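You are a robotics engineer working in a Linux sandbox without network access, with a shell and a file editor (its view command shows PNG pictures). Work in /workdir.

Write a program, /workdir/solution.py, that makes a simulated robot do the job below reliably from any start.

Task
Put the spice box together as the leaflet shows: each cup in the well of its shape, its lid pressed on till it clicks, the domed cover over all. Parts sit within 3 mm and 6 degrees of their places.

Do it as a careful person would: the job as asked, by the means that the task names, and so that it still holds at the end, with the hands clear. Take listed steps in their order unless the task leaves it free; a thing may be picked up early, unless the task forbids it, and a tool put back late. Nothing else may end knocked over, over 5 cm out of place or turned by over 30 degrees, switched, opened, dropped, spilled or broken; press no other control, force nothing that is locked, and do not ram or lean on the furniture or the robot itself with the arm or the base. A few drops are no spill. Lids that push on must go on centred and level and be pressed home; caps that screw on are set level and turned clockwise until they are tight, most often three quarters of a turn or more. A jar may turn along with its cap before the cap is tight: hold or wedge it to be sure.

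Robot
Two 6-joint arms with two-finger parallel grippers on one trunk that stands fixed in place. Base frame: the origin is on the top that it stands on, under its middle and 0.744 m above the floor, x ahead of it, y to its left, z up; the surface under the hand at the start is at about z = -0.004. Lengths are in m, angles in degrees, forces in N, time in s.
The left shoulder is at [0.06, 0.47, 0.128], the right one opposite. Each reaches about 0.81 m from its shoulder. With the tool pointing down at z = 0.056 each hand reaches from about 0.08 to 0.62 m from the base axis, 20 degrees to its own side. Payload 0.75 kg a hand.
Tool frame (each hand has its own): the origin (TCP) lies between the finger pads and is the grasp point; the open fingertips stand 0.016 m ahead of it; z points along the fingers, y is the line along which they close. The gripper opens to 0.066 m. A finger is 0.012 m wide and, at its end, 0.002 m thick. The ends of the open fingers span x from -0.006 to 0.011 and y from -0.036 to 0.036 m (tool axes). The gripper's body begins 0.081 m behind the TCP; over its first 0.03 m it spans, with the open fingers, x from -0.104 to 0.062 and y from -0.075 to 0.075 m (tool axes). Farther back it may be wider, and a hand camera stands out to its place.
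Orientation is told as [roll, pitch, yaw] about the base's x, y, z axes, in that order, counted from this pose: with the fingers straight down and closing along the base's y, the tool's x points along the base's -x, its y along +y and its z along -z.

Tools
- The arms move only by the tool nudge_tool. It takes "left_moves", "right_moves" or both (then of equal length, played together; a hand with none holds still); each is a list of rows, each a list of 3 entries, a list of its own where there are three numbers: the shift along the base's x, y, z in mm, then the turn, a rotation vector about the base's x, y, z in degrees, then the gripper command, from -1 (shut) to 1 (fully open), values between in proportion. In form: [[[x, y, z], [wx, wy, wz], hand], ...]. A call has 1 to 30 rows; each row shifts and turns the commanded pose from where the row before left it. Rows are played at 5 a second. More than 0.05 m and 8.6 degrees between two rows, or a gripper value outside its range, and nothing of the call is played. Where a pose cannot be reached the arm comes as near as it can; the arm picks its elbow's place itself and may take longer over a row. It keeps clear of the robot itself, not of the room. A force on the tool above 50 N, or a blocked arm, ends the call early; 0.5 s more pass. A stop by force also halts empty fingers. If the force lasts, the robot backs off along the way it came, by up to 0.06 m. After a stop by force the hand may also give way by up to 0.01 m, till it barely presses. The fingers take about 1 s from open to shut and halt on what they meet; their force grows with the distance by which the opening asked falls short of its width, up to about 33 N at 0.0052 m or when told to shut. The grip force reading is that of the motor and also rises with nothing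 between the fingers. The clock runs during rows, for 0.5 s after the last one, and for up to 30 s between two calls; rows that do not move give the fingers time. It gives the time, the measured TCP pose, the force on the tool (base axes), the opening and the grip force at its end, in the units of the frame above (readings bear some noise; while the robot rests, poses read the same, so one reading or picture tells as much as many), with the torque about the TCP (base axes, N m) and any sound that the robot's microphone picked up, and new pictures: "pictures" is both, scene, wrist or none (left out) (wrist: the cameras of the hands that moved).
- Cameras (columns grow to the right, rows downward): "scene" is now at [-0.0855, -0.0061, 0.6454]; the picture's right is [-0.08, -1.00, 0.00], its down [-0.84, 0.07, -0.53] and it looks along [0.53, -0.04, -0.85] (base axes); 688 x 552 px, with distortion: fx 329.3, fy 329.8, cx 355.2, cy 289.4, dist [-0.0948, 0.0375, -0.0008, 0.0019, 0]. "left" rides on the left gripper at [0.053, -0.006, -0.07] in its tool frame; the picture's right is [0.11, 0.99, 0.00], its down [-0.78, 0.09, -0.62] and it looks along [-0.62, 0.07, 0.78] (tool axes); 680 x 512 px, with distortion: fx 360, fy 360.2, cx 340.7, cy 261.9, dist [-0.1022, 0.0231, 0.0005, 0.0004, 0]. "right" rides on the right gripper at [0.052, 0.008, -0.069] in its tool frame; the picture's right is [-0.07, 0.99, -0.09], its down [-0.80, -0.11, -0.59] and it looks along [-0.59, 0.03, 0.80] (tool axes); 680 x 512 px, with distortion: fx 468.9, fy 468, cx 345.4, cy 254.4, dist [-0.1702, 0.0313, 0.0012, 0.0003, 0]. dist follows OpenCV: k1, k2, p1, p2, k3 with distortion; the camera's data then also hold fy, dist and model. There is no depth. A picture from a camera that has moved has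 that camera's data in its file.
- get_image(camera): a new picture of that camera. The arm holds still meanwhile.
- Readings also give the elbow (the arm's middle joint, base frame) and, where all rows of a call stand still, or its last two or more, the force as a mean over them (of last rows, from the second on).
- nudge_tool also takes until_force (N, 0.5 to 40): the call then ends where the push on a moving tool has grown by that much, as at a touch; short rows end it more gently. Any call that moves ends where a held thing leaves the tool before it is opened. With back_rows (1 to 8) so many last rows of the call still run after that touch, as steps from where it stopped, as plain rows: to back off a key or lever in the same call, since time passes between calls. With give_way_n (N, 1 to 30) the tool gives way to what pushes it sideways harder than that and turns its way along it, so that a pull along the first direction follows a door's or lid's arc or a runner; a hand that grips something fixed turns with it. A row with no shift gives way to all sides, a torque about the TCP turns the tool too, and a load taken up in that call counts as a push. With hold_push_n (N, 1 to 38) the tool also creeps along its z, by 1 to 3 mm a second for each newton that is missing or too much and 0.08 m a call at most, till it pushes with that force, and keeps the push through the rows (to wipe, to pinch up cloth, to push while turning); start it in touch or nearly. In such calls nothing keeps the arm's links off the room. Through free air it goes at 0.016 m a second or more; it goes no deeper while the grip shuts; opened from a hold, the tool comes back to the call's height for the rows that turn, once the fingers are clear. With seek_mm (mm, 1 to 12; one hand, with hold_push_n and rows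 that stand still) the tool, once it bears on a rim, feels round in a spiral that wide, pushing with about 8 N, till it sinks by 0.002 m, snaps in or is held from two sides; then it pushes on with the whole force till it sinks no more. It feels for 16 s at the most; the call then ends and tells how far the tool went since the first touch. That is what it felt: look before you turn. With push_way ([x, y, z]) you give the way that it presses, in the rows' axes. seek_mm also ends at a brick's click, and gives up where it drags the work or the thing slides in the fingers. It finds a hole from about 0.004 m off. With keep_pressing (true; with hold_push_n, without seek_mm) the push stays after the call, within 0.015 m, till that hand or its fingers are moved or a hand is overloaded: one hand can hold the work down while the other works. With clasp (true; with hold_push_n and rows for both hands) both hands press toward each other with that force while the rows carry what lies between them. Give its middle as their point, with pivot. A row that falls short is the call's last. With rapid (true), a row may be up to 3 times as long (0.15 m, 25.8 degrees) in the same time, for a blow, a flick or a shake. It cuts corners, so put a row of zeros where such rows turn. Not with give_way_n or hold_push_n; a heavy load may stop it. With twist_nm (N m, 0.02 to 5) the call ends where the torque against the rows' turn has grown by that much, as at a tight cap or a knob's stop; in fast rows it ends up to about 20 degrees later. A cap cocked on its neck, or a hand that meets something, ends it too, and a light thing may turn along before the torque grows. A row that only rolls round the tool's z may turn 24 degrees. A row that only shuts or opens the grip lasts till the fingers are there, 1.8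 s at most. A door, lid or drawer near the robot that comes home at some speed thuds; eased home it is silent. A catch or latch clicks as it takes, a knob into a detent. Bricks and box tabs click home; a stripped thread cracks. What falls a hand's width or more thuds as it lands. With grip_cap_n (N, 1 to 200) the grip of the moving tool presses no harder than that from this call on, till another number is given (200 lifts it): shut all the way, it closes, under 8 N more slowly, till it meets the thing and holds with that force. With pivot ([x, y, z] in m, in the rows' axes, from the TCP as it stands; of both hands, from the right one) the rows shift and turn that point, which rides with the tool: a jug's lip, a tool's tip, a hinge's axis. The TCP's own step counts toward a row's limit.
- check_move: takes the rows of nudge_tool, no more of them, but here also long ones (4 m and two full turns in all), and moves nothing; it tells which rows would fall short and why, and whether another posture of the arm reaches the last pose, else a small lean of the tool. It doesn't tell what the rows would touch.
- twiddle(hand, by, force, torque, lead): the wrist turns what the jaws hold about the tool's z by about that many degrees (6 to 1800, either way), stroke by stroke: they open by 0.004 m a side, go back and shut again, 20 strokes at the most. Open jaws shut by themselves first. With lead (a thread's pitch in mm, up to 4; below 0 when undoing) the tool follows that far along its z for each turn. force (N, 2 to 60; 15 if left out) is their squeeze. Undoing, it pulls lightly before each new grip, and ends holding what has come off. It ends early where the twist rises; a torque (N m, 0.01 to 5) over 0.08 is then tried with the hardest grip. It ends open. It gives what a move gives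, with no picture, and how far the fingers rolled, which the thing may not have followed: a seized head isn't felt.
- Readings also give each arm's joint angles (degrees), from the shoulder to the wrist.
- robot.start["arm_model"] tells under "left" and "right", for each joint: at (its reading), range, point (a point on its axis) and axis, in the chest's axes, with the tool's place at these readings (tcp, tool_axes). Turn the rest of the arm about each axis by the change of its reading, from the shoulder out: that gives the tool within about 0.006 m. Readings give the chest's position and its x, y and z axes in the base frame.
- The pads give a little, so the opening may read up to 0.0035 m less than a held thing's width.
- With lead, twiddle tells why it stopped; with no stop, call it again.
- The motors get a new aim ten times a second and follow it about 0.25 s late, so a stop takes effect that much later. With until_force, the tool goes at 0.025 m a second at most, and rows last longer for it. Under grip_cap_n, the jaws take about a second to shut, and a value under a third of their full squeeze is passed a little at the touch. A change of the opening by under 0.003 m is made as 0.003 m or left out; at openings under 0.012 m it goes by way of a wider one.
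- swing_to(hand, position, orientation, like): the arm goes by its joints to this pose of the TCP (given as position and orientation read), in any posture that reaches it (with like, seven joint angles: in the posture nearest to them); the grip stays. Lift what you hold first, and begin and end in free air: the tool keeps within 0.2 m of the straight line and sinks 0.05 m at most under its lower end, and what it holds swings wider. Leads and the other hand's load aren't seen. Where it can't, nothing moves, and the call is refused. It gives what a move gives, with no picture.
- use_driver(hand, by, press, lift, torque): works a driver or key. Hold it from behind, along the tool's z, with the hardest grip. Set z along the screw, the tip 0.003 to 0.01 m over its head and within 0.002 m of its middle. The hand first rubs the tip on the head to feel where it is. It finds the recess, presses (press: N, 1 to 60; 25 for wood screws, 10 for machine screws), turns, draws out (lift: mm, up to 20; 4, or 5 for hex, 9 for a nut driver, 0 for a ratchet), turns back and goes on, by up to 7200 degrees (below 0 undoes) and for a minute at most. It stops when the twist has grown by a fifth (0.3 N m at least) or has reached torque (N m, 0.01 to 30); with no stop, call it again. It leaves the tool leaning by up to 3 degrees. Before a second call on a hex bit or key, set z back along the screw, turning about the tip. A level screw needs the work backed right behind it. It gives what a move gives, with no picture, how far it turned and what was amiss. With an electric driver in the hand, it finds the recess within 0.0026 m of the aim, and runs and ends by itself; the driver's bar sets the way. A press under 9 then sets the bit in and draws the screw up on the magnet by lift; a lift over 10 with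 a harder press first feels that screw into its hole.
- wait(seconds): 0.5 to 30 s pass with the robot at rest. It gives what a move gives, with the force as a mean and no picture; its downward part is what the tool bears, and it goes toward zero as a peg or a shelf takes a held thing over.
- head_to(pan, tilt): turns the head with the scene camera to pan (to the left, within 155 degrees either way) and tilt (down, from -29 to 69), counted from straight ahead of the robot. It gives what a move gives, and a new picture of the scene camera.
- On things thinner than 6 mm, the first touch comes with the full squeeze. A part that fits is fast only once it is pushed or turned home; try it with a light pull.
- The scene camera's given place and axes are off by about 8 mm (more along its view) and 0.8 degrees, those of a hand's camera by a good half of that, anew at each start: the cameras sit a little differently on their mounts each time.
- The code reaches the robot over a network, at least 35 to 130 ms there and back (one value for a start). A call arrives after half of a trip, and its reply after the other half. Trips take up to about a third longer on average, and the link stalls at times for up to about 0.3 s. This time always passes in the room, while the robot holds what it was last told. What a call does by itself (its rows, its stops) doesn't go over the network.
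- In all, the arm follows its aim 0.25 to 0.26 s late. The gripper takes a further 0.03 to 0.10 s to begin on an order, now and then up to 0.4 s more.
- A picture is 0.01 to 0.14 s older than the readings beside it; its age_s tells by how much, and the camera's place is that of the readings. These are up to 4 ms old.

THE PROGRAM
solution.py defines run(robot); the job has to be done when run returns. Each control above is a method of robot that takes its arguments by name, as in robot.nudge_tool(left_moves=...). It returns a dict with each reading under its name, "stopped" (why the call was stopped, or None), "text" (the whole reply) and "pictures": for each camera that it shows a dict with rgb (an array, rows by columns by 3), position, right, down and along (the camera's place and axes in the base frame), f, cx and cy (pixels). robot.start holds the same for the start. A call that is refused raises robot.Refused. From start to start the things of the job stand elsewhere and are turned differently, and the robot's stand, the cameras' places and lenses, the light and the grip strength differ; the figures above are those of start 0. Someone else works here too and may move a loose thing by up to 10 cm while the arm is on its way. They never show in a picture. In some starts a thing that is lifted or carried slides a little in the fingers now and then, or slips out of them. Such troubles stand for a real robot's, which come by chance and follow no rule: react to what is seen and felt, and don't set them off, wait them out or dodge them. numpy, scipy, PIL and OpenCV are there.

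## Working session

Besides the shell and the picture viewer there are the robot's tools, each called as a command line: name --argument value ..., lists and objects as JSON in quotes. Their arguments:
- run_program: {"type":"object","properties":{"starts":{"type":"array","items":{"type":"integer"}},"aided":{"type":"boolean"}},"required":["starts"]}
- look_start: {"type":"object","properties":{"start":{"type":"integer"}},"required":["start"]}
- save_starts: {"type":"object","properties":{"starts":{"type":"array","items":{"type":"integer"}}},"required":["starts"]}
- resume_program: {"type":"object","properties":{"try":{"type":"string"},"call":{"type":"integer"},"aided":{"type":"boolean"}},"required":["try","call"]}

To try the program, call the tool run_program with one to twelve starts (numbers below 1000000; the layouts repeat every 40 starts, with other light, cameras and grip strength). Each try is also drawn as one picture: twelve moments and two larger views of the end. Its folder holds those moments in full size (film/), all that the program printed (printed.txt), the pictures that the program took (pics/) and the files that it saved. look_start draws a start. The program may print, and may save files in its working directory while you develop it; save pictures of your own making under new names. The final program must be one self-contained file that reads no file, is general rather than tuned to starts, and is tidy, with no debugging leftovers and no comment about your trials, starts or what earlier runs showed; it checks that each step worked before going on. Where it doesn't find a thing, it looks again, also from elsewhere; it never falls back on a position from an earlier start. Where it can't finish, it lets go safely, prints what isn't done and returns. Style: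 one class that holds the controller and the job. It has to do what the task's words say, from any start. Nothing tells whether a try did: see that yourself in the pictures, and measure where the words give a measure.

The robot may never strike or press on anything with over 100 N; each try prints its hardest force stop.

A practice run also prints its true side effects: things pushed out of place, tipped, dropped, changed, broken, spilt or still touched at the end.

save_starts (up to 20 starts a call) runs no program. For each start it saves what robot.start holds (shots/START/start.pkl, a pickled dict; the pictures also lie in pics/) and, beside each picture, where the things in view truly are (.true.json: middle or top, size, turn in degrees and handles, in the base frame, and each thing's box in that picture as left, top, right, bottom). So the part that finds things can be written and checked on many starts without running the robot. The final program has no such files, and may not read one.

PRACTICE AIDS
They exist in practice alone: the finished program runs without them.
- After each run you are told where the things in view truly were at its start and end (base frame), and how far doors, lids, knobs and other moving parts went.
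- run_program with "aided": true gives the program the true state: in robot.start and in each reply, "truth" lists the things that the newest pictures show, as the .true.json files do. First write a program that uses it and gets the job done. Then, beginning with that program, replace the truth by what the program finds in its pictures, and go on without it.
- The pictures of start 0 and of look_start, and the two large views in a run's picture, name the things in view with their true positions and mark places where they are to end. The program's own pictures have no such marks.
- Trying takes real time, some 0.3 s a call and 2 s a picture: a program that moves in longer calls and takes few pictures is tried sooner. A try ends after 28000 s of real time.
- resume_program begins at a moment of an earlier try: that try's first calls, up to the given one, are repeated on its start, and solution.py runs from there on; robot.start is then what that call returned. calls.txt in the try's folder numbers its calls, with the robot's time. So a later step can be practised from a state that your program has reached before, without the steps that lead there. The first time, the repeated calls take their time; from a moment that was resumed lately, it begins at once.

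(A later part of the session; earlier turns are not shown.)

```bash
cd /workdir; cat src/3_move.py src/4_plan.py
```

```text
    # ---- Moving

    @staticmethod
    def steps(arm, commands):
        """The tool's shift and turn from each joint command to the next."""
        tools = [forward(SHOULDERS[arm.side], command) for command in (arm.command, *commands)]
        return [((b - a)[:3, 3], turn_of(b @ inv(a))) for a, b in zip(tools, tools[1:])]

    def play(self, arm, commands):
        """Send a list of joint commands as rows of shifts and turns, and listen for a click."""
        rows, origins = [], []
        for origin, (shift, turn) in zip((arm.command, *commands), self.steps(arm, commands)):
            count = 1 + int(max(norm(shift) / 48, norm(turn) / 8.3))
            rows += [[(shift / count).tolist(), (turn / count).tolist(), arm.grip]] * count
            origins += [origin] * count
        for first in range(0, len(rows), 30):
            self.reading = self.robot.nudge_tool(**{arm.side + "_moves": rows[first:first + 30]})
            self.clicked |= bool(re.search("heard:.*(snap|click)", self.reading["text"]))
            short = re.search(r"out of reach.*?row (\d+)", self.reading["text"])
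            if self.reading["stopped"]:
                arm.command = self.joints(arm) - arm.offsets + sag(self.joints(arm))
                arm.force = np.zeros(3)
                raise Trouble(self.reading["stopped"])
            if short:
                arm.command = origins[first + int(short[1]) - 1]
                self.synchronise(arm)
                raise Trouble(f"the {arm.side} arm is at its limit")
        arm.command = commands[-1]

    def follow(self, arm, path, forces=None):
        """Go through true joint angles, leading the soft joints by their sag and friction.

        forces: for each of them, the force in N with which the fingers are to press.
        """
        last = self.joints(arm)
        lead = np.clip(arm.command + arm.offsets - last - sag(last) - arm.bias, -FRICTION, FRICTION)
        load, commands = np.array([0, 0, self.cover_weight * (arm.held is self.cover)]), []
        for joints, force in zip(path, forces or [load] * len(path)):
            moving = abs(joints - last) > .06
            lead = np.where(moving, np.sign(joints - last) * FRICTION, lead)
            last = np.where(moving, joints, last)
            *frames, tool = link_frames(arm.shoulder, joints)
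            torques = [np.cross(frame[:3, axis], apply(tool, PINCH) - frame[:3, 3]) @ force / 1000
                       for frame, axis in zip(frames, (2, 1, 1, 2, 1, 2))]
            extra = sag(joints) + arm.bias + lead + SOFTNESS * torques
            commands.append(joints - arm.offsets + extra)
            arm.force = force
        self.play(arm, commands + commands[-1:])

    def line(self, arm, start, goal, step):
        """Joint angles along a straight line of the tool."""
        length = max(norm(goal[:3, 3] - start[:3, 3]), 3 * norm(turn_of(goal @ inv(start))))
        shares = np.linspace(0, 1, 2 + int(length / step))[1:]
        return [inverse(arm.shoulder, between(start, goal, share), 12.) for share in shares]

    def slide(self, arm, goal, step=8.):
        self.follow(arm, self.line(arm, self.tool(arm), goal, step))

    def settle(self, arm, goal, sideways=.7, upward=2., tries=4):
        """Go straight to a pose in free air and correct until the readings are close to it."""
        for _ in range(tries):
            self.slide(arm, goal, 5.)
            miss = apply(self.tool(arm), PINCH) - apply(goal, PINCH)
            if norm(miss[:2]) < sideways and abs(miss[2]) < upward:
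                return
            arm.bias += .4 * np.clip(inverse(arm.shoulder, goal) - self.joints(arm), -.5, .5)
        if norm(miss) > 7:
            raise Trouble(f"the {arm.side} hand does not get where it should")

    def set_grip(self, arm, opening):
        arm.grip = float(np.clip((opening - 33) / 33, -1, 1))
        self.play(arm, [arm.command] * 3)

    def travel(self, arm, goal):
        """Go to a tool pose round the things in the way, with the other arm parked."""
        self.withdraw(but=arm)
        arm.bias = np.zeros(6)
        self.follow(arm, self.route(arm, goal))
        self.check_scene()

    def lift_hands(self):
        """Raise both hands over all that stands on the table, and away from the arms' feet."""
        for arm in self.arms:
            tool = self.tool(arm)
            rise = self.table + (170 if arm.held is self.cover else 140) - tool[2, 3]
            outward = (tool[:3, 3] - arm.shoulder) * (1, 1, 0)
            goal = pose(unit(outward) * 25 * (norm(outward) < 200)) @ raised(tool, rise)
            if rise > 5:
                self.follow(arm, np.minimum(self.line(arm, tool, goal, 12.), JOINT_MAX))
                self.synchronise(arm)

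    def withdraw(self, but=None):
        """Park the arms."""
        for arm in self.arms:
            if arm is not but and abs(self.joints(arm) - PARKED).max() > 8:
                arm.bias = np.zeros(6)
                self.follow(arm, self.route(arm, forward(arm.shoulder, PARKED)))
                self.synchronise(arm)

    def synchronise(self, arm):
        """Make the robot's commanded pose equal to the one tracked here."""
        tool = forward(SHOULDERS[arm.side], arm.command)
        turn = tool @ DOWN
        angles = np.degrees([math.atan2(turn[2, 1], turn[2, 2]), -math.asin(turn[2, 0])])
        self.reading = self.robot.swing_to(
            hand=arm.side, position=(tool[:3, 3] / 1000).tolist(),
            orientation=[*angles.tolist(), yaw_of(turn)],
            like=list(self.reading[arm.side + "_joint angles"]))

    def fold_arms(self):
        """Draw both hands straight back toward their shoulders and out of the scene's view."""
        for arm in sorted(self.arms, key=lambda arm: -self.joints(arm)[2]):
            start = self.joints(arm)
            drawn_in = np.r_[start[0], PARKED[1:5], start[5]]
            self.follow(arm, self.sweep(arm, [start, drawn_in, PARKED]))
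            self.synchronise(arm)

    # ---- Planning

    def posts(self, skip=()):
        """What stands on the table, as upright cylinders: x, y, radius, top."""
        found = MAST + HOUSINGS + [(*spot[:2], 30, self.table + 45) for spot in self.strays]
        held = [arm.held for arm in self.arms]
        for part in self.parts:
            if part.pose is None or any(part is other for other in (*skip, *held)):
                continue
            steps = {"base": [(81, 16)], "cup": [(23, 35)], "lid": [(23, 6), (7, 20)],
                     "cover": [(80, 56), (62, 70), (13, 97)]}[part.kind]
            found += [(*part.pose[:2, 3], radius * self.scale, part.pose[2, 3] + top * self.scale)
                      for radius, top in steps]
        return np.array(found, float)

    def room(self, balls, posts):
        """The least distance of some balls from posts, the arms' feet, leaflet and wall."""
        aside = norm(balls[:, None, :2] - posts[:, :2], axis=2) - posts[:, 2]
        off_foot = (np.c_[balls[:, 0], abs(balls[:, 1]), balls[:, 2]] - ARM_FOOT) * (1, -1, 1)
        gaps = [np.maximum(aside, balls[:, 2:3] - posts[:, 3]).min(1),
                norm(np.maximum(off_foot, 0), axis=1) + np.minimum(off_foot.max(1), 0)]
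        gaps += [-(balls[:, :2] @ edge[:2] + edge[2]) for edge in self.table_edges if edge[0] > .8]
        if self.leaflet:
            x, y, z = apply(inv(self.leaflet.pose), balls[:, :3]).T
            gaps.append(np.maximum.reduce([-x, abs(y) - self.leaflet.half, z - 310]))
        return (np.min(gaps, 0) - balls[:, 3]).min()

    def clearance(self, arm, joints, posts, opening):
        """The room round the arm's body and round its fingers."""
        forearm, hand, fingers = arm_balls(arm.shoulder, joints, opening)
        body, across = np.vstack([forearm, hand]), spin(joints[0])[:3, 1]
        motors = np.array([[*(arm.shoulder + y * across)[:2], 32, 200] for y in (-28, 0, 28)])
        over_table = (body[:, 2] - body[:, 3]).min() - self.table
        return (min(self.room(body, posts), self.room(hand, motors), over_table),
                self.room(fingers, posts))

    def effort(self, arm, tool, posts, opening=OPEN, finger_room=2.):
        """How awkward a tool pose is for an arm; infinite if it is out of reach or too tight."""
        joints = inverse(arm.shoulder, tool)
        limit = np.minimum(joints - JOINT_MIN, JOINT_MAX - joints)
        if limit.min() < 3:
            return math.inf
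        body, fingers = self.clearance(arm, joints, posts, opening)
        if body < 8 or fingers < finger_room:
            return math.inf
        strains = np.r_[(35 - body) / 12, (finger_room + 6 - fingers) / 5, (20 - limit) / 12,
                        abs(joints[5]) / 250, abs(joints - arm.command)[[0, 5]] / (90, 250)]
        setbacks = [cost for posture, cost in arm.setbacks if abs(joints - posture).max() < 6]
        return (np.maximum(strains, 0) ** 2).sum() + sum(setbacks)

    def vet(self, arm, tool):
        """Ask the robot whether it would go a little past a tool pose, and remember a refusal."""
        self.withdraw(but=arm)
        inward = unit((arm.shoulder - tool[:3, 3]) * (1, 1, 0))
        joints = inverse(arm.shoulder, pose(5 * inward) @ tool)
        folded = np.r_[joints[0], PARKED[1:3], joints[3:]]
        commands = np.vstack([np.linspace(a, b, 5)[1:] for a, b in (
            (arm.command, folded), (folded, joints - arm.offsets + sag(joints)))])
        rows = [[shift.tolist(), turn.tolist(), arm.grip]
                for shift, turn in self.steps(arm, commands)]
        short = re.search(r"fall short: row ([\d, ]+)",
                          self.robot.check_move(**{arm.side + "_moves": rows})["text"])
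        if short and str(len(rows)) in re.findall(r"\d+", short[1]):
            arm.setbacks.append((joints, math.inf))
            return False
        return True

    def sweep(self, arm, corners):
        """Joint angles, a row apart, through some postures, with a gentle start and stop."""
        dense = np.vstack([np.linspace(a, b, 8) for a, b in zip(corners, corners[1:])])
        tools = [forward(arm.shoulder, joints) for joints in dense]
        rows = np.cumsum([0] + [max(norm(b[:3, 3] - a[:3, 3]) / 34, norm(turn_of(b @ inv(a))) / 7)
                                for a, b in zip(tools, tools[1:])])
        index = np.arange(int(rows[-1]) + 4)
        pace = np.cumsum(np.minimum(1, np.minimum(index + 1, index[::-1] + 1) / 4))
        return np.array([np.interp(pace / pace[-1] * rows[-1], rows, joint) for joint in dense.T]).T

    def route(self, arm, goal):
        """The shortest way with room, among ways that rise and draw in by various amounts."""
        posts = self.posts()

        def room(joints):
            least = min(self.clearance(arm, joints, posts, self.opening(arm)))
            if arm.held:
                frame = forward(arm.shoulder, joints) @ arm.in_hand
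                points = apply(frame, arm.held.solids[0].points * self.scale)
                least = min(least, self.room(np.c_[points, np.zeros(len(points))], posts),
                            points[:, 2].min() - self.table)
            return min(least, forward(arm.shoulder, joints)[2, 3] - 18 - self.table)

        def detour(tool, height, share, ahead):
            result = tool.copy()
            out = tool[:2, 3] - arm.shoulder[:2] + (ahead, 0)
            result[:2, 3] = arm.shoulder[:2] + out + (unit(out) * 290 - out) * share
            result[2, 3] = max(tool[2, 3], self.table + height)
            return np.clip(inverse(arm.shoulder, result, lowest[2]), lowest, highest)

        start = self.tool(arm)
        first, last = inverse(arm.shoulder, start), inverse(arm.shoulder, goal)
        lowest, highest = np.min([JOINT_MIN, first, last], 0), np.max([JOINT_MAX, first, last], 0)
        best, best_margin = None, -math.inf
        for amounts in DETOURS:
            path = self.sweep(arm, [first, detour(start, *amounts), detour(goal, *amounts), last])
            rooms, index = np.array([room(joints) for joints in path]), np.arange(len(path))
            near_ends = np.minimum(room(first) + index / 2, room(last) + index[::-1] / 2) - 3
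            margin = (rooms - np.minimum(near_ends + index * index[::-1] / len(path), 22)).min()
            if margin > best_margin and (rooms > np.minimum(near_ends, 7)).all():
                best, best_margin = path, margin
            if margin >= 0:
                break
        if best is None:
            arm.setbacks.append((last, 2 * RELAY_EFFORT))
            raise Trouble(f"no free way for the {arm.side} arm")
        return best

    def viewpoints(self, arm, point, distances, leans):
        """Tool poses from which a camera sees a point clear of the fingers, easiest first."""
        posts, found = self.posts(), []
        eye = (arm.mount @ arm.mount_error)[:3, 3]
        for yaw, lean, distance in itertools.product(range(0, 360, 20), leans, distances):
            tool = tool_at(point, yaw, lean, eye + distance * unit(np.array([-.45, 0, 1])))
            effort = self.effort(arm, tool, posts, finger_room=22.)
            if effort < 4:
                found.append((effort + abs(lean - leans[0]) / 20 + distance / distances[0], tool))
        return sorted(found, key=lambda entry: entry[0])
```

```bash
cd /workdir; cat src/5_see.py src/6_find.py
```

```text
    # ---- Seeing

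    def picture(self, arm=None):
        """A new picture of an arm's camera, or of the scene camera."""
        name = arm.side if arm else "scene"
        data = self.robot.get_image(camera=name)["pictures"][name]
        view = SimpleNamespace(
            arm=arm, told=self.camera_pose(data), distortion=np.array(data["dist"], float),
            focal=np.array([data["f"], data["fy"]]), centre=np.array([data["cx"], data["cy"]]),
            image=cv2.GaussianBlur(data["rgb"].astype(np.float32), (0, 0), .7))
        if arm:
            view.joints, view.opening = self.joints(arm) - arm.offsets, self.opening(arm)
            view.told = inv(self.read_pose(arm)) @ view.told
        self.place_camera(view)
        for holder in self.arms:
            if holder.held:
                holder.held.pose = self.tool(holder) @ holder.in_hand
        return view

    def place_camera(self, view):
        arm = view.arm
        if arm:
            view.tool = forward(arm.shoulder, view.joints + arm.offsets)
            view.pose = view.tool @ view.told @ arm.mount_error
        else:
            view.pose = view.told @ self.head_error

    def screens(self, view, part, frame):
        """The solids that may hide a part which lies at frame: (pose, scale, solid) each."""
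        found = []
        if view.arm:
            for sign in (1, -1):
                finger = pose((0, sign * view.opening / 2, 0)) @ np.diag([1, sign, 1, 1])
                found.append((view.tool @ finger, 1., FINGER))
        for other in self.parts:
            joined = part.on_base is not None and other.on_base is not None
            place = frame @ inv(part.on_base) @ other.on_base if joined else other.pose
            if other is not part and place is not None and norm((place - frame)[:2, 3]) < 200:
                found += [(place, self.scale, body) for body in other.solids]
        return found

    def own_edges(self, view, part, frame):
        """The edge points of a part that a view shows, their tangents and their kinds."""
        placed, eye = frame @ np.diag([self.scale] * 3 + [1]), view.pose[:3, 3]
        top, own_eye, pieces = HEIGHTS[part.kind], apply(inv(placed), eye), []
        looked_into = part.mouth and own_eye[2] > top + 5
        for body in part.outlined:
            points, tangents = silhouette(body.points, to_pixels(view, apply(placed, body.points)),
                                          1. + np.ptp(body.points[:, 0]) / 40)
            plain = points[:, 2] < (top - 4 if looked_into else math.inf)
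            pieces.append((points[plain], tangents[plain], PLAIN))
        for loop, kind in part.loops if looked_into or not part.mouth else []:
            step = np.roll(loop, -1, 0) - loop
            pieces += [(loop + share * step, unit(step), kind)
                       for share in ((.25, .75) if kind in (FACE, RIM) else (.5,))]
        points, tangents = (np.vstack([piece[k] for piece in pieces]) for k in (0, 1))
        kinds = np.concatenate([np.full(len(piece[0]), piece[2]) for piece in pieces])
        pixels = to_pixels(view, apply(placed, points))
        shown = ~np.any([hidden(points, own_eye, body.planes, -.3) for body in part.solids], 0)
        exits = points  # where the lines of sight leave the part
        if looked_into:
            inside = hidden(points, own_eye, part.mouth.planes, 0)
            shown |= inside | (kinds == RIM)
            sights = own_eye - points
            exits = points + sights * (inside * (top - points[:, 2]) / sights[:, 2])[:, None]
        shown &= ((pixels > 6) & (pixels < np.array(view.image.shape[1::-1]) - 7)).all(1)
        for place, scale, body in self.screens(view, part, frame):
            local = apply(inv(place) @ placed, np.vstack([own_eye, exits[shown]])) / scale
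            shown[shown] = ~hidden(local[1:], local[0], body.planes, .6)
        return points[shown], tangents[shown], kinds[shown]

    def model_edges(self, view, part, frame):
        """A part's own edges; the base's come with those of all that is seated on it."""
        if part is not self.base:
            return self.own_edges(view, part, frame)
        pieces = []
        for other in self.parts:
            if other.seated:
                points, tangents, kinds = self.own_edges(view, other, frame @ other.on_base)
                pieces.append((apply(other.on_base, points * self.scale) / self.scale,
                               tangents @ other.on_base[:3, :3].T, kinds))
        return [np.concatenate(column) for column in zip(*pieces)]

    def project_edges(self, view, frame, points, tangents):
        """The pixels of edge points, and the normals there (outward for a loop seen from above)."""
        pixels = to_pixels(view, apply(frame, points * self.scale))
        along = unit(to_pixels(view, apply(frame, (points + .1 * tangents) * self.scale)) - pixels)
        return pixels, np.c_[-along[:, 1], along[:, 0]]

    @staticmethod
    def nearest_edges(view, pixels, normals, kinds, reach, bead):
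        """How far along each normal the likeliest edge lies, and whether there is one.

        reach is how far off an edge is likely to be and bead how wide a rim looks, in pixels.
        """
        steps = np.arange(-2.5 * reach - 6, 2.5 * reach + 6.1, .5)
        line = pixels[:, None] + steps[:, None] * normals[:, None]
        aside = np.c_[normals[:, 1], -normals[:, 0]][:, None]
        colour = sum(sample(view.image, line + k * aside) for k in (-1.5, 0, 1.5)) / 3
        change = (colour[:, 4:] - colour[:, :-4]) / (colour.mean((1, 2), keepdims=True) + 100)
        size, rise, kinds = norm(change, axis=2), change.mean(2), kinds[:, None]
        pair = sum(np.roll(.15 * np.tanh(3 * (size + sign * rise)), sign * round(max(bead, 2.5)), 1)
                   for sign in (1, -1))
        strength = np.select([kinds == HOLE, kinds == RIM], [1.5 * change[..., 1], pair], size)
        before, here, after = strength[:, :-2], strength[:, 1:-1], strength[:, 2:]
        steps = steps[3:-3]
        peak = (here > before) & (here >= after) & (here > .045) & (abs(steps) < 2.5 * reach + 1.1)
        merit = peak * np.minimum(here, .3) * np.exp(-.5 * (steps / (reach + .5)) ** 2)
        merit[(kinds == FACE) & (change[:, 1:-1, 0] > -.04)] *= .3
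        best = np.arange(len(pixels)), merit.argmax(1)
        bend = np.minimum(before[best] - 2 * here[best] + after[best], -1e-6)
        fine = np.clip(.25 * (before[best] - after[best]) / bend, -.5, .5)
        bloom = np.clip(1.5 * rise * (kinds != RIM), -.4, .4)  # bright spills into dark
        return steps[best[1]] + fine + bloom[:, 1:-1][best], merit[best] > 0

    def fit(self, view, part, guess, spread, reach=5.):
        """Pull a part's model onto a picture's edges. spread: the doubt of the guess's six axes.

        The result's quality is the share of the model's visible edges that the picture has.
        """
        middle = pose((0, 0, HEIGHTS[part.kind] * .8))

        def moved(change):
            return guess @ middle @ pose(change[:3], change[3:]) @ inv(middle)

        bead = WALL * view.focal[0] / norm((guess @ middle - view.pose)[:3, 3])
        spread = np.array(spread, float)[[0, 2, 1, 3, 5, 4] if on_its_side(guess) else range(6)]
        spread[5] *= 1 if part.repeat > 15 else .02
        change, prior = np.zeros(6), np.diag(1 / spread ** 2)
        for width in np.r_[np.geomspace(reach, 1., 7), 1., 1.]:
            frame = moved(change)
            points, tangents, kinds = self.model_edges(view, part, frame)
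            if len(points) < 12:
                return SimpleNamespace(part=part, pose=guess, quality=0., count=0)
            pixels, normals = self.project_edges(view, frame, points, tangents)
            miss, found = self.nearest_edges(view, pixels, normals, kinds, width, bead)
            slopes = np.array([
                ((to_pixels(view, apply(moved(change + step), points * self.scale)) - pixels)
                 * normals).sum(1) for step in np.eye(6) * .01]) / .01
            update = np.zeros(6)
            for _ in range(3):
                weighted = slopes * found / (width ** 2 + 2 * (miss - update @ slopes) ** 2)
                update = np.linalg.solve(weighted @ slopes.T + prior,
                                         weighted @ miss - prior @ change)
            change += update
        good = found & (abs(miss - update @ slopes) < 1.3)
        return SimpleNamespace(part=part, view=view, pose=moved(change), quality=good.mean(),
                               count=good.sum(), points=points[good], normals=normals[good],
                               pixels=(pixels + miss[:, None] * normals)[good])

    def refit(self, view, part, guess, spread, reach):
        """The best of some fits that trust the guess less and less."""
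        fits = [self.fit(view, part, guess, np.array(spread) * share, max(reach * share, 1.5))
                for share in (.25, .5, 1)]
        return max(fits, key=lambda fit: fit.quality)

    def search(self, view, part, guess, radius, swing=0.):
        """The best match of a part's edges among shifts and turns in the plane it stands on."""
        step = 2. if part.shape else 3.
        zoom = view.focal[0] / norm(guess[:3, 3] - view.pose[:3, 3])
        dx, dy = (cv2.Sobel(view.image, -1, *order, scale=.25)
                  / (view.image.mean(2, keepdims=True) + 100) for order in ((1, 0), (0, 1)))
        energy = (dx * dx + dy * dy).sum(2, keepdims=True) + .1 ** 2
        field = np.dstack([(dx * dx - dy * dy).sum(2), 2 * (dx * dy).sum(2)]) / energy
        field = cv2.GaussianBlur(field, (0, 0), max(.7, .6 * step * zoom))
        line = np.arange(-(radius // step), radius // step + 1) * step
        shifts = np.array([(x, y, 0) for x in line for y in line if math.hypot(x, y) <= radius])
        turns = np.linspace(-swing, swing, 1 + 2 * int(swing / (6 if part.shape else 3)))
        middle, best, best_score = apply(guess, (0, 0, HEIGHTS[part.kind] / 2)), guess, -1.
        for angle in turns if len(turns) > 1 else [0]:
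            frame = pose(middle, (0, 0, angle)) @ pose(-middle) @ guess
            points, tangents, _ = self.model_edges(view, part, frame)
            if len(points) < 12:
                continue
            x, y = self.project_edges(view, frame, points, tangents)[1].T
            pixels = to_pixels(view, apply(frame, points * self.scale + shifts[:, None]))
            scores = (sample(field, pixels) * np.c_[x * x - y * y, 2 * x * y]).sum(2).mean(1)
            if scores.max() > best_score:
                best, best_score = frame @ pose(shifts[scores.argmax()]), scores.max()
        return best

    def adjust(self, fits):
        """Calibrate joints, cameras, the parts' size and the table's height on fits of the base.

        Returns each fit's remaining error in pixels.
        """
        spread = np.r_[np.tile([1.5, 1., 1., 3., 3., 3., 6., 6., 6., .4, .4, .4, 2., 2., 2.], 2),
                       8., 8., 12., .8, .8, .8, .04, 8.]

        def misses(values):
            known = values[:38] * spread
            for arm, own in zip(self.arms, known[:30].reshape(2, 15)):
                arm.offsets, arm.mount_error = own[:6], pose(own[6:9], own[9:12])
                arm.shoulder = SHOULDERS[arm.side] + own[12:]
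            self.head_error = pose(known[30:33], known[33:36])
            self.scale, self.table = 1 + known[36], known[37] - 4
            self.base.pose = pose((*values[38:40], self.table), (0, 0, values[40]))
            found = []
            for fit in fits:
                self.place_camera(fit.view)
                pixels = to_pixels(fit.view, apply(self.base.pose, fit.points * self.scale))
                found.append(((pixels - fit.pixels) * fit.normals).sum(1))
            return found

        first = np.r_[np.zeros(38), fits[0].pose[:2, 3], yaw_of(fits[0].pose)]
        solved = least_squares(lambda guess: np.r_[np.concatenate(misses(guess)) / 4, guess[:38]],
                               first, max_nfev=12)
        return np.sqrt([np.mean(miss ** 2) for miss in misses(solved.x)])

    # ---- Finding things

    @staticmethod
    def warmth(view):
        """Positive on brass and copper, negative on the blue table, near zero on grey."""
        return (view.image[..., 0] - view.image[..., 2]) / (view.image.sum(2) + 20)

    @staticmethod
    def patches(mask):
        """The pixels of each connected patch of a mask, largest first."""
        _, labels, stats, _ = cv2.connectedComponentsWithStats(mask.astype(np.uint8))
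        order = 1 + np.argsort(-stats[1:, cv2.CC_STAT_AREA])
        return [np.argwhere(labels == k)[:, ::-1] for k in order if stats[k, cv2.CC_STAT_AREA] > 14]

    @staticmethod
    def hull_mask(view, pixels):
        mask = np.zeros(view.image.shape[:2], np.uint8)
        return cv2.fillConvexPoly(mask, cv2.convexHull(pixels.astype(np.int32)), 1) > 0

    def find_table(self):
        """Find the table's outline and the leaflet that leans back on it."""
        view = self.picture()
        warmth = self.warmth(view)
        green = (view.image[..., 1] - view.image[..., 2]) / (view.image.sum(2) + 20)
        middle = to_pixels(view, np.mgrid[80:350:10, -300:300:10, 0:1].reshape(3, -1).T)[None]
        blue = np.percentile(sample(warmth, middle), 40)
        whiteness = view.image.min(2)
        self.grey = np.median(warmth[(whiteness > np.percentile(whiteness, 97))])
        self.blue = .6 * blue + .4 * self.grey
        kernel = np.ones((5, 5))
        cloth = (warmth < self.blue) & (green < np.median(sample(green, middle)) + .03)
        pixels = self.patches(cv2.morphologyEx(cloth.astype(np.uint8), cv2.MORPH_OPEN, kernel))[0]
        on_table = self.hull_mask(view, pixels)
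        rim = cv2.approxPolyDP(cv2.convexHull(pixels.astype(np.int32)), 5, True)[:, 0]
        self.table_edges = ConvexHull(to_plane(view, rim, self.table)[:, :2]).equations
        paper = on_table & (abs(warmth - self.grey) < .04)
        paper &= whiteness > .78 * np.percentile(whiteness[paper], 99)
        pixels = self.patches(cv2.morphologyEx(paper.astype(np.uint8), cv2.MORPH_CLOSE, kernel))[0]
        rim = cv2.approxPolyDP(cv2.convexHull(pixels.astype(np.int32)), 2, True)[:, 0]
        corners = to_plane(view, rim, self.table)
        sides = np.roll(corners, -1, 0) - corners
        front = np.argmax(sides[:, 1])
        yaw = math.degrees(math.atan2(-sides[front, 0], sides[front, 1]))
        face = pose(corners[front], (0, 0, yaw)) @ pose((-8, 0, 0), (0, 19, 0))
        on_face = to_plane(view, rim, face[:3, 0] @ face[:3, 3], face[:3, 0])
        across = apply(inv(face), on_face)[:, 1]
        self.leaflet = SimpleNamespace(pose=face @ pose((0, (across.max() + across.min()) / 2, 0)),
                                       half=np.ptp(across) / 2 + 10)

    def brass_patches(self, view):
        """The pixels of each brass or copper patch on the table that is no known part."""
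        known = np.zeros(view.image.shape[:2], np.uint8)
        for part in self.parts:
            if part.pose is not None:
                points = np.vstack([body.points for body in part.solids])
                points = apply(part.pose, points * self.scale)
                if apply(inv(view.pose), points)[:, 2].min() > 30:
                    known |= self.hull_mask(view, to_pixels(view, points))
        brass = (self.warmth(view) > self.grey + .07) & (cv2.dilate(known, np.ones((9, 9))) == 0)
        pixels = np.argwhere(brass)[:, ::-1]
        if len(pixels):
            points = to_plane(view, pixels, self.table + 15)
            face = self.leaflet.pose
            crossings = to_plane(view, pixels, face[:3, 0] @ face[:3, 3], face[:3, 0])
            printed = abs(apply(inv(face), crossings)[:, 1]) < self.leaflet.half
            printed &= apply(inv(face), points)[:, 0] > 0
            brass[brass] = ~printed & self.on_table(points, 12)
        return self.patches(brass)

    def on_table(self, points, margin):
        return (points[:, :2] @ self.table_edges[:, :2].T + self.table_edges[:, 2]).max(1) < -margin

    def watch(self, view, parts):
        """Forget the places of those standing parts where a scene picture shows bare table."""
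        blue, eye = (self.warmth(view) < self.blue).astype(np.float32), view.pose[:3, 3]
        balls = np.vstack([piece for arm in self.arms for piece in
                           arm_balls(arm.shoulder, self.joints(arm), self.opening(arm))])
        for part in parts:
            standing = part is self.base or (part.on_base is None and not self.holder(part))
            if standing and part.pose is not None:
                points = part.solids[0].points
                inner = (points + points.mean(0)) / 2 if part.shape else points * (.8, .8, 1)
                inner = apply(part.pose, inner * self.scale)
                passing = norm(np.cross(unit(inner - eye)[:, None], balls[:, :3] - eye), axis=2)
                in_sight = (passing > balls[:, 3] + 15).all(1)
                bare = sample(blue, to_pixels(view, inner)[None]) * in_sight
                if bare.mean() > (.7 if part.shape else .17):
                    self.set_pose(part, None)

    def check_scene(self):
        """Make sure that neither the base nor the cover has been moved meanwhile."""
        known = [part for part in (self.base, self.cover) if part.pose is not None]
        view = self.picture()
        self.watch(view, known)
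        if self.holder(self.cover) and self.base.pose is not None:
            spots = [to_plane(view, patch, self.table).mean(0)
                     for patch in self.brass_patches(view) if len(patch) > 400]
            if any(norm(spot - self.base.pose[:3, 3]) < 200 for spot in spots):
                self.set_pose(self.base, None)  # it shows beside the cover that hides its old place
        for part in known:
            if part.pose is None:
                raise Trouble(f"the {part.name} is not where it was")

    def scan(self, view):
        """Find the base and the cover in a picture, and return the places of the other patches."""
        for part, swing, least in ((self.base, 180, .7), (self.cover, 0, .5), (self.base, 180, .7)):
            fits = []
            for pixels in self.brass_patches(view) if part.pose is None else []:
                points = to_plane(view, pixels, self.table + .45 * HEIGHTS[part.kind])[:, :2]
                for middle in disc_middles(points, 82):
                    guess = self.search(view, part, pose((*middle, self.table)), 36, swing)
                    fits.append(self.fit(view, part, guess, (9, 9, 4, .5, .5, 5), 2.))
            best = max(fits, key=lambda fit: fit.quality, default=None)
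            if best and best.quality > least:
                self.set_pose(part, raised(best.pose, self.table - best.pose[2, 3]))
                self.base_is_rough |= part is self.base
        return [to_plane(view, pixels, self.table + 15).mean(0)
                for pixels in self.brass_patches(view)]

    def scan_scene(self):
        """Look over the table with the arms out of the way; unknown things are kept as strays."""
        if self.cover.pose is None:
            self.lift_hands()
        self.withdraw()
        view = self.picture()
        self.watch(view, self.parts)
        self.strays = self.scan(view)
        return view

    def set_pose(self, part, frame):
        """Note where a part stands, or None if it is lost; what is on the base goes along."""
        part.pose = frame if frame is None or on_its_side(frame) else upright(frame)
        for other in self.parts[1:]:
            if other.on_base is not None and part is self.base:
                other.pose = None if frame is None else part.pose @ other.on_base

    def calibration_views(self, arm):
        """Fits of the base from postures that differ as much as the room allows."""
        top = apply(self.base.pose, np.array([0, 0, HEIGHTS["base"]]))
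        tools = [tool for _, tool in self.viewpoints(arm, top, (185, 250), (0, -18, 15, -36, 28))]
        if not tools:
            raise Trouble(f"the {arm.side} hand has no view of the base")
        postures = np.array([inverse(arm.shoulder, tool) for tool in tools])
        chosen = [0]
        while len(chosen) < min(9, len(tools)):
            apart = norm((postures[:, None] - postures[chosen]) * (2, 2, 2, 2, 2, .6), axis=2)
            chosen.append(apart.min(1).argmax())
        fits = []
        for index in sorted(chosen, key=lambda index: postures[index, 5]):
            self.travel(arm, tools[index])
            view = self.picture(arm)
            guess = self.search(view, self.base, self.base.pose, 42, 6)
            fit = self.fit(view, self.base, guess, (20, 20, 15, 6, 6, 6), 10.)
            if fit.quality > .8 and fit.count > 90:
                fits.append(fit)
        return fits

    def calibrate(self):
        """Learn how arms and cameras differ from their readings, with the base as the gauge."""
        for least in (6, 5, 4, 3):
            self.base.pose = self.cover.pose = None
            view = self.scan_scene()
            if self.base.pose is None:
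                continue
            before = self.fit(view, self.base, self.base.pose, (9, 9, 9, 1, 1, 5), 2.)
            left, right = (self.calibration_views(arm) for arm in self.arms)
            self.withdraw()
            after = self.fit(self.picture(), self.base, before.pose, (9, 9, 1, .2, .2, 5), 2.)
            unmoved = after.quality > .7 and norm((after.pose - before.pose)[:2, 3]) < 2
            if unmoved and min(len(left), len(right)) >= least:
                fits = [before, *left, *right]
                errors = self.adjust(fits)
                self.adjust(list(itertools.compress(fits, errors < 3 * np.median(errors))))
                self.cover.pose, self.base_is_rough = None, False
                return
        raise Trouble("the base cannot be measured")

    def look_at(self, point, distances, side=(0, 0)):
        """A picture of a point by the free hand that gets there most easily, from some side."""
        options = [(effort - 6 * unit(apply(tool, arm.mount[:3, 3]) - point)[:2] @ side, arm, tool)
                   for arm in self.arms if not arm.held
                   for effort, tool in self.viewpoints(arm, point, distances, (-10, 5, -25, 20))]
        if not options:
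            return None
        _, arm, tool = min(options, key=lambda option: option[0])
        self.travel(arm, tool)
        if arm.grip < 1:
            self.set_grip(arm, OPEN)
        return self.picture(arm)

    def missing(self):
        return [part for part in self.parts if part.pose is None]

    def identify(self, view, spots, radius, spread):
        """Tell which of the missing cups and lids is within a radius of one of some spots.

        A cup on its side is known only where the picture shows its mouth.
        """
        fits = []
        for part, spot in itertools.product(self.missing(), spots):
            x, y, _ = unit(view.pose[:3, 3] - spot)
            if part.shape:
                guess = self.search(view, part, pose(spot), radius, part.repeat // 30 * 15)
                fits.append(self.fit(view, part, guess, spread, 4.))
            if part.mouth and math.hypot(x, y) > .4:
                facing = pose(spot, (0, 0, math.degrees(math.atan2(x, -y))))
                lying = pose((0, HEIGHTS["cup"] / 2, SHAPES[part.shape].width), (90, 0, 0))
                swing = math.degrees(math.acos(.25 / math.hypot(x, y)))
                guess = self.search(view, part, facing @ lying, radius, swing)
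                fits.append(self.fit(view, part, guess, spread, 4.))
        best = max(fits, key=lambda fit: fit.quality * (fit.count > 70), default=None)
        if best and best.quality > .75 and best.count > 70:
            self.set_pose(best.part, best.pose)

    def inspect(self, spots, side=(0, 0)):
        """Take a close look at some spots on the table, as long as a part is missing."""
        for spot in sorted(spots, key=lambda spot: spot[1]):
            view = self.missing() and self.look_at(spot, (165, 220), side)
            if view:
                self.identify(view, [(*spot[:2], self.table)], 24, (4, 4, 1.5, .5, .5, 6))

    def look_around(self, part):
        """Search with the hands' cameras on the base, and then all over the table."""
        view = self.base.pose is not None and self.look_at(self.base.pose[:3, 3], (200, 250))
        if view:
            levels = [raised(self.base.pose, height)[:3, 3] for height in (8, 16, 37)]
            self.identify(view, levels, 70, (4, 4, 4, 5, 5, 6))
            if part.kind == "cup" and part.pose is not None and self.seat_error(part)[0] < 4:
                part.on_base = inv(self.base.pose) @ part.pose
        grid = np.mgrid[-30:550:190, -475:500:190].reshape(2, -1).T
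        for spot in grid[self.on_table(grid, 0)]:
            view = part.pose is None and self.look_at((*spot, self.table), (280, 220))
            if view:
                self.inspect(self.scan(view))

    def find(self, part):
        """Make sure of the places of a part and the base, looking again and from elsewhere."""
        self.watch(self.picture(), self.parts)
        for side in ((0, 0), (-1, 0), (0, 1), (0, -1), (1, 0)):
            if self.missing():
                self.scan_scene()
                self.inspect(self.strays, side)
        for needed in (self.base, part):
            if needed.pose is None:
                self.look_around(needed)
            if needed.pose is None:
                raise Trouble(f"the {needed.name} is not to be found")
        if not self.missing():
            self.strays = []
        view = self.base_is_rough and self.look_at(self.base.pose[:3, 3], (200, 250))
        if view:
            self.track(view, self.base, 24)
        self.base_is_rough = False

    def track(self, view, part, radius):
        """Measure a standing part anew, which must be within a radius of where it was."""
        guess = self.search(view, part, part.pose, radius) if radius > 3 else part.pose
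        fit = self.refit(view, part, guess, (radius / 3, radius / 3, .7, .2, .2, 3), 5.)
        if fit.quality < .55 or fit.count < 10 + radius:
            self.set_pose(part, None)
            raise Trouble(f"the {part.name} is not where it was")
        self.set_pose(part, fit.pose)

    def track_seated(self, view, part):
        """Measure where a part sits within the play of its seat."""
        guess = raised(part.pose, (self.seat_of(part) - part.pose)[2, 3])
        fit = self.fit(view, part, guess, (.5, .5, .15, .3, .3, 1. if part.repeat > 15 else .1), 3.)
        part.pose = fit.pose if fit.quality > .6 and fit.count > 40 else guess
        part.on_base = inv(self.base.pose) @ part.pose

    def track_held(self, view):
        """Measure how a part sits in the fingers, also after it has slid."""
        arm, part = view.arm, view.arm.held
        spread = (2, 2, 2, 4, 4, 5)
        best = self.refit(view, part, part.pose, spread, 8.)
        if best.quality < .78:
            pinch, wanted = view.tool @ pose(PINCH), best.quality + .08
            for aside, down, tilt in itertools.product((0, -4, 4), range(-8, 17, 4), (0, -12, 12)):
                guess = pinch @ pose((aside, 0, 0), (0, tilt, 0)) @ inv(pinch) @ part.pose
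                fit = self.fit(view, part, raised(guess, -down), spread, 10.)
                if fit.quality > max(wanted, best.quality):
                    best = fit
        if best.quality < .55:
            raise Trouble(f"the {part.name} does not show in the fingers")
        part.pose, arm.in_hand = best.pose, inv(view.tool) @ best.pose
```

```bash
cd /workdir; cat src/7_choose.py src/8_job.py
```

```text
    # ---- Choosing how to carry a part

    def seat_of(self, part):
        if part.kind == "cup":
            return self.base.pose @ well_pose(part.shape, self.scale)
        if part.kind == "lid":
            rim = self.cups[part.shape].pose @ pose((0, 0, HEIGHTS["cup"] * self.scale))
            return raised(upright(rim), -PLUG * self.scale)
        return raised(self.base.pose, BASE_PROFILE[-1][1] * self.scale)

    def width_of(self, part, grasp):
        """How wide a part is between the fingers; a grasp is a tool pose in the part's frame."""
        return np.ptp(part.solids[-1].points[:, :2] @ unit(grasp[:2, 1])) * self.scale

    def tipping(self, part, grasp):
        """How a part must be tipped over its bottom edge to be set down from a slanting grasp."""
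        excess = max(tilt_of(grasp @ DOWN) - GREATEST_LEAN, 0)
        away = unit(grasp[:3, 2] * (1, 1, 0))
        edge = away * (part.solids[0].points @ away).max() * self.scale
        return pose(edge, np.cross((0, 0, 1), away) * excess) @ pose(-edge)

    def efforts(self, arm, part, frame, grasps, empty):
        """The effort of each grasp on a part at frame, for each of the TURNS about the part."""
        posts = self.posts(skip=[part])
        opening = self.width_of(part, grasps[0]) + GAPE
        table = np.empty((len(grasps), len(TURNS)))
        for row, column in np.ndindex(table.shape):
            tool = frame @ spin(TURNS[column]) @ grasps[row]
            effort = self.effort(arm, hovering(part, tool, empty), posts, opening)
            if effort < math.inf:
                effort = max(effort, self.effort(arm, tool, posts, opening))
            table[row, column] = effort
        return table

    def free_spots(self, part):
        """Places to set a part down: those near to both shoulders, and some near to the part."""
        radius = np.ptp(part.solids[0].points[:, 0]) / 2 + 22
        grid = np.mgrid[90:520:25, -400:401:25].reshape(2, -1).T
        feet = [(*arm.shoulder[:2], 155, 10) for arm in self.arms]
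        posts = np.vstack([self.posts(skip=[part]), feet])
        spots = [spot for spot in grid[self.on_table(grid, radius + 20)]
                 if self.room(np.array([[*spot, self.table, radius]]), posts) > 0]
        shared = sorted(spots, key=lambda spot: max(norm(spot - foot[:2]) for foot in feet))
        near = sorted(spots, key=lambda spot: norm(spot - part.pose[:2, 3]))
        return [pose((*spot, self.table)) for spot in shared[:8] + shared[8:32:4] + near[:9:3]]

    def ways_down(self, part):
        """Arms, grasps and free spots with which a held part or a toppled cup can be stood up."""
        holder = self.holder(part)
        if holder:
            starts = [(0, holder, inv(holder.in_hand))]
        else:
            starts = []
            for arm, slant, sign in itertools.product(self.arms, SLANTS, (1, -1)):
                grasp = tool_at((0, 0, HEIGHTS["cup"] * .55), sign * 90, sign * slant)
                taking = self.efforts(arm, part, part.pose, [grasp], True)[0, 0]
                starts.append((taking + ((slant - GREATEST_LEAN) / 12) ** 2, arm, grasp))
        ways = []
        for (taking, arm, grasp), spot in itertools.product(starts, self.free_spots(part)):
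            if taking < math.inf:
                putting = self.efforts(arm, part, spot, [self.tipping(part, grasp) @ grasp], False)
                goal = spot @ spin(TURNS[putting.argmin()])
                ways.append(Way(taking + putting.min(), arm, grasp, goal, False))
        return ways

    def ways_on(self, part):
        """Arms, grasps and goals for a part: its seat, or spots to take it anew from."""
        def combined(first, second):
            """Efforts of taking and putting, for each turn of the part in between."""
            return first + np.array([np.roll(second, -k, 1) for k in range(len(TURNS))])

        def ways(frame, afterwards, final):
            for arm, own, taking in starts:
                putting = self.efforts(arm, part, frame, own, False)
                total = combined(taking, putting) + afterwards[:, None, None]
                turn, row, column = np.unravel_index(total.argmin(), total.shape)
                yield Way(total.min(), arm, spin(TURNS[column]) @ own[row],
                          frame @ spin(TURNS[turn]), final)

        grip = HANDLING[part.kind].grip * self.scale
        grasps = [tool_at((0, 0, grip + abs(lean) / 36), 0, lean) for lean in LEANS]
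        step = SHAPES[part.shape].grip_step if part.kind == "cup" else 15
        widths = np.array([self.width_of(part, spin(turn)) for turn in TURNS])
        style = ((LEANS[:, None] / 12) ** 2
                 + np.where(TURNS % step, math.inf, (widths - min(widths)) / 5))
        holder, seat = self.holder(part), self.seat_of(part)
        if holder:
            starts = [(holder, [inv(holder.in_hand)], np.where(TURNS, math.inf, 0)[None])]
        else:
            starts = [(arm, grasps, style + self.efforts(arm, part, part.pose, grasps, True))
                      for arm in self.arms]
        fitting = np.where(TURNS % part.repeat, math.inf, 0)
        options = list(ways(seat, fitting, True))
        if min(way.effort for way in options) > RELAY_EFFORT:
            endings = [(combined(style, self.efforts(arm, part, seat, grasps, False))
                        + fitting[:, None, None]).min(0) for arm in self.arms]
            for spot in self.free_spots(part):
                rest = np.min([combined(ending, self.efforts(arm, part, spot, grasps, True))
                               for arm, ending in zip(self.arms, endings)], (0, 2, 3))
                options += ways(spot, rest + RELAY_EFFORT, False)
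        return options

    def plan(self, part, give_up=False):
        """The easiest way with a part that the robot agrees to."""
        holder = self.holder(part)
        toppled = on_its_side(DOWN @ holder.in_hand if holder else part.pose)
        while True:
            ways = self.ways_down(part) if toppled or give_up else self.ways_on(part)
            way = min(ways, key=lambda way: way.effort, default=None)
            if way is None or way.effort == math.inf:
                raise Trouble(f"the {part.name} cannot be brought to its place")
            ends = [(way.goal @ self.tipping(part, way.grasp) @ way.grasp, False),
                    (part.pose @ way.grasp, True)]
            if all(self.vet(way.arm, tool) and self.vet(way.arm, hovering(part, tool, empty))
                   for tool, empty in ends[:1 if holder else 2]):
                return way

    # ---- Handling a part

    def take(self, arm, part, grasp):
        width = self.width_of(part, grasp)
        self.travel(arm, hovering(part, part.pose @ grasp))
        self.set_grip(arm, width + GAPE)
        self.track(self.picture(arm), part, 12)
        self.settle(arm, part.pose @ grasp @ pose((0, 0, -25)), 2., 4.)
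        self.track(self.picture(arm), part, 6)
        self.settle(arm, part.pose @ grasp, 1., 1.2)
        self.set_grip(arm, 0)
        if not -5 < self.opening(arm) - width < 3:
            part.pose = None
            raise Trouble(f"the fingers missed the {part.name}")
        arm.held, arm.in_hand = part, inv(self.tool(arm)) @ part.pose
        self.track_held(self.picture(arm))
        self.slide(arm, raised(self.tool(arm), 25))
        if part is self.cover:
            pull = -self.reading[arm.side + "_contact_force"][2]
            self.cover_weight = float(np.clip(pull - LIFTING_DRAG, 2, 10))

    def bring_over(self, arm, goal, height, sideways, upward):
        self.settle(arm, raised(goal, height) @ inv(arm.in_hand), sideways, upward)

    def height_over(self, arm, goal):
        return (self.tool(arm) @ arm.in_hand)[2, 3] - goal[2, 3]

    def press(self, arm, goal, height, push, radius=0., sideways=(0, 0)):
        """Lower a part to a height over a goal and press it down, circling by a radius."""
        tool, force = raised(goal, height) @ inv(arm.in_hand), np.array([*sideways, -push])
        path = self.line(arm, self.tool(arm), tool, 1.5)
        shifts = [(0, 0, 0)] * 2 + (list(ring(radius, 0)[::6]) if radius else []) + [(0, 0, 0)]
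        forces = [arm.force] * len(path) + [(arm.force + force) / 2] + [force] * (len(shifts) - 1)
        path += [inverse(arm.shoulder, pose(shift) @ tool) for shift in shifts]
        self.follow(arm, path, forces)

    def feel_in(self, arm, goal):
        """Circle under a light push until the held part sinks into the opening below it."""
        inside = level = HANDLING[arm.held.kind].entry * self.scale - 1.5
        for radius in (0, 1.4, 2.4, 3.4):
            self.press(arm, goal, level, 6., radius)
            if self.clicked or self.height_over(arm, goal) < inside:
                return
            inside = max(inside, self.height_over(arm, goal) - 1)

    def ease_off(self, arm):
        self.follow(arm, [self.joints(arm)] * 2, [arm.force / 2, np.zeros(3)])

    def press_home(self, arm, seat):
        """Press harder in small steps, steering against drift, until nothing gives any more."""
        push, steer = 8, np.zeros(2)
        for _ in range(20):
            height = self.height_over(arm, seat)
            self.press(arm, seat, height - 1.5, push, sideways=steer)
            drift = (self.tool(arm) @ arm.in_hand - seat)[:2, 3]
            steer = -unit(drift) * np.clip(2.5 * (norm(drift) - .6), 0, push / 4)
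            stalled = self.height_over(arm, seat) > height - .5
            if push < 47 and self.reading[arm.side + "_contact_force"][2] < 37:
                push += 4 if stalled else 2
            elif stalled:
                break
        self.ease_off(arm)

    def press_cup(self, arm, cup):
        """Press a cup that stands in its well home, with the fingertips wedged in its mouth.

        If an earlier pressing has left it leaning, it is also pushed back upright.
        """
        def tool_in(frame):
            mouth = (frame @ pose((0, 0, HEIGHTS["cup"] * self.scale)))[:3, 3]
            return pose(mouth, turn_of(self.tool(arm))) @ pose(-PINCH)

        self.look_over(arm, cup)
        seat = self.seat_of(cup)
        arm.in_hand = inv(tool_in(seat)) @ seat
        self.set_grip(arm, self.width_of(cup, inv(arm.in_hand)) - 14)
        self.settle(arm, raised(tool_in(cup.pose), 11), 1., 2.)
        self.slide(arm, raised(tool_in(cup.pose), 2), 3.)
        righting = (tool_in(seat) - tool_in(cup.pose))[:3, 3] * (1, 1, 0) * (cup.presses % 3 > 0)
        with contextlib.suppress(Trouble):
            self.press_home(arm, pose(righting) @ seat)
        self.set_grip(arm, self.opening(arm) - 5)
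        self.rise(arm, cup)
        cup.presses += 1
        cup.on_base = inv(self.base.pose) @ pose(seat[:3, 3], (0, 0, yaw_of(cup.pose)))

    def rise(self, arm, part):
        """Draw the empty fingers off a part, to where their camera shows it."""
        self.slide(arm, raised(self.tool(arm), 25), 5.)
        self.slide(arm, raised(self.tool(arm), HANDLING[part.kind].hover - 25) @ pose((10, 0, 0)))
        self.set_grip(arm, OPEN)

    def let_go(self, arm):
        part = arm.held
        self.set_grip(arm, self.opening(arm) + GAPE)
        arm.held = None
        self.rise(arm, part)

    def set_down(self, arm, spot):
        part = arm.held
        goal = spot @ self.tipping(part, inv(arm.in_hand))
        self.travel(arm, raised(goal, 30) @ inv(arm.in_hand))
        self.track_held(self.picture(arm))
        self.bring_over(arm, goal, 6, 3., 3.)
        self.press(arm, goal, 0, 3.)
        self.ease_off(arm)
        part.pose = spot
        self.let_go(arm)
        self.track(self.picture(arm), part, 12)

    def put_in(self, arm, turn):
        """Bring the held part over its seat, work it in and let go if it has gone in."""
        part = arm.held
        _, hover, entry, pushes = HANDLING[part.kind]
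        entry, planned = entry * self.scale, arm.in_hand
        self.travel(arm, raised(self.seat_of(part) @ turn, hover) @ inv(arm.in_hand))
        for height in (hover - 5 if part is self.cover else 21, entry + 4):
            view = self.picture(arm)
            self.track_held(view)
            if tilt_of(inv(planned) @ arm.in_hand) > 5:
                raise Trouble(f"the {part.name} has tilted in the fingers")
            if part is not self.cover:
                self.track(view, self.base, 3)
            if part.kind == "lid":
                self.track_seated(view, self.cups[part.shape])
            goal = self.seat_of(part) @ turn
            self.bring_over(arm, goal, height, 1.2, 3.)
        self.bring_over(arm, goal, entry + 4, .8, 2.)
        self.clicked = False
        with contextlib.suppress(Trouble):  # a stop ends the pressing; what came of it is checked
            self.feel_in(arm, goal)
            for push in pushes:
                if not self.clicked:
                    self.press(arm, goal, self.height_over(arm, goal) - 2, push)
            self.ease_off(arm)
        if part.kind == "lid":
            part.pose, part.seated = goal, self.clicked
            if not self.clicked:
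                raise Trouble(f"the {part.name} does not click")
        else:
            self.track_held(self.picture(arm))
            aside, height, turned_by = self.seat_error(part)
            if aside > 6 or height > (2.5 if part is self.cover else entry - 1) or turned_by > 9:
                raise Trouble(f"the {part.name} does not go in")
        part.on_base = inv(self.base.pose) @ part.pose
        self.let_go(arm)
        if part.kind != "cup":
            self.check_seated(arm, part)

    def seat_error(self, part):
        """How far a part is beside its seat, above or well below it, and turned or tilted."""
        off = inv(self.seat_of(part)) @ part.pose
        yaw = yaw_of(off)
        fitting = yaw if part.repeat == 15 else round(yaw / part.repeat) * part.repeat
        return norm(off[:2, 3]), max(off[2, 3], -3 - off[2, 3]), norm(turn_of(off @ spin(-fitting)))

    def look_over(self, arm, part):
        """Measure a part that was put in; one that has gone astray is to be taken anew."""
        view = self.picture(arm)
        if part is not self.cover:
            self.track(view, self.base, 8)
        fit = self.refit(view, part, part.pose, (2, 2, 2, 3, 3, 4), 8.)
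        part.pose, part.on_base = fit.pose, inv(self.base.pose) @ fit.pose
        aside, _, turned_by = self.seat_error(part)
        if not part.seated and (fit.quality < .55 or aside > 6 or turned_by > 15):
            part.on_base = None
            self.set_pose(part, None if fit.quality < .55 else fit.pose)
            raise Trouble(f"the {part.name} has not stayed in its place")
        return view

    def check_seated(self, arm, part):
        """A cup that is not home is to be pressed twice more before it is taken out again."""
        view = self.look_over(arm, part)
        _, height, turned_by = self.seat_error(part)
        slack = (1.4, 1., 1.4, 1.6)[min(part.presses, 3)]
        if not part.seated and (height > 1.8 * slack or turned_by > 3.2 * slack):
            if part.presses % 3 == 0:
                part.on_base, part.pose = None, upright(part.pose)
            raise Trouble(f"the {part.name} is not quite home")
        part.seated = True
        self.track_seated(view, part)

    def recover(self):
        """After trouble: give up what is not held fast, and lift the hands clear."""
        for arm in self.arms:
            part = arm.held
            arm.setbacks.append((self.joints(arm), SETBACK_EFFORT))
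            self.base_is_rough |= part is self.cover
            if part and self.opening(arm) < 6:
                part.pose = arm.held = None
            if not arm.held and arm.grip == -1:
                self.set_grip(arm, self.opening(arm) + GAPE)
        self.lift_hands()

    def put_away(self):
        """Set down on the table whatever is still held, and park the arms."""
        for arm in self.arms:
            if arm.held:
                self.set_down(arm, self.plan(arm.held, give_up=True).goal)
        self.withdraw()

    # ---- The job

    def advance(self, part):
        """Bring a part one step on: to its seat, or to where it can be taken anew."""
        self.find(part)
        way = self.plan(part)
        arm, turn = way.arm, inv(self.seat_of(part)) @ way.goal
        if part.on_base is not None:
            self.travel(arm, hovering(part, part.pose @ way.grasp))
            if part.kind == "cup":
                self.press_cup(arm, part)
            self.check_seated(arm, part)
            return
        if not arm.held:
            if part is self.cover and way.final and self.seat_error(part)[0] > 150:
                self.travel(arm, raised(way.goal @ way.grasp, 25))
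                self.track(self.picture(arm), self.base, 8)
            self.take(arm, part, way.grasp)
        if way.final:
            self.put_in(arm, turn)
        else:
            self.set_down(arm, way.goal)

    def prepare(self):
        self.fold_arms()
        self.robot.head_to(pan=0, tilt=60)
        self.find_table()

    def survey(self):
        self.calibrate()
        self.find_table()

    def install(self, part):
        for _ in range(6):
            if part.seated:
                return
            self.advance(part)
        raise Trouble(f"the {part.name} gets no nearer to its place")

    def attempt(self, step, *arguments):
        """Do a step, recovering from trouble and trying again. Returns whether it worked."""
        for _ in range(8):
            try:
                step(*arguments)
                return True
            except (Trouble, self.robot.Refused) as trouble:
                print("Trouble:", trouble)
            with contextlib.suppress(Trouble, self.robot.Refused):
                self.recover()
        return False

    def run(self):
        if self.attempt(self.prepare) and self.attempt(self.survey):
            for part in self.parts[1:]:
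                if not self.attempt(self.install, part):
                    break
        self.attempt(self.put_away)
        undone = [part.name for part in self.parts if not part.seated]
        print("Not in place: " + ", ".join(undone) if undone else "The spice box is put together.")


def run(robot):
    SpiceBoxJob(robot).run()
```

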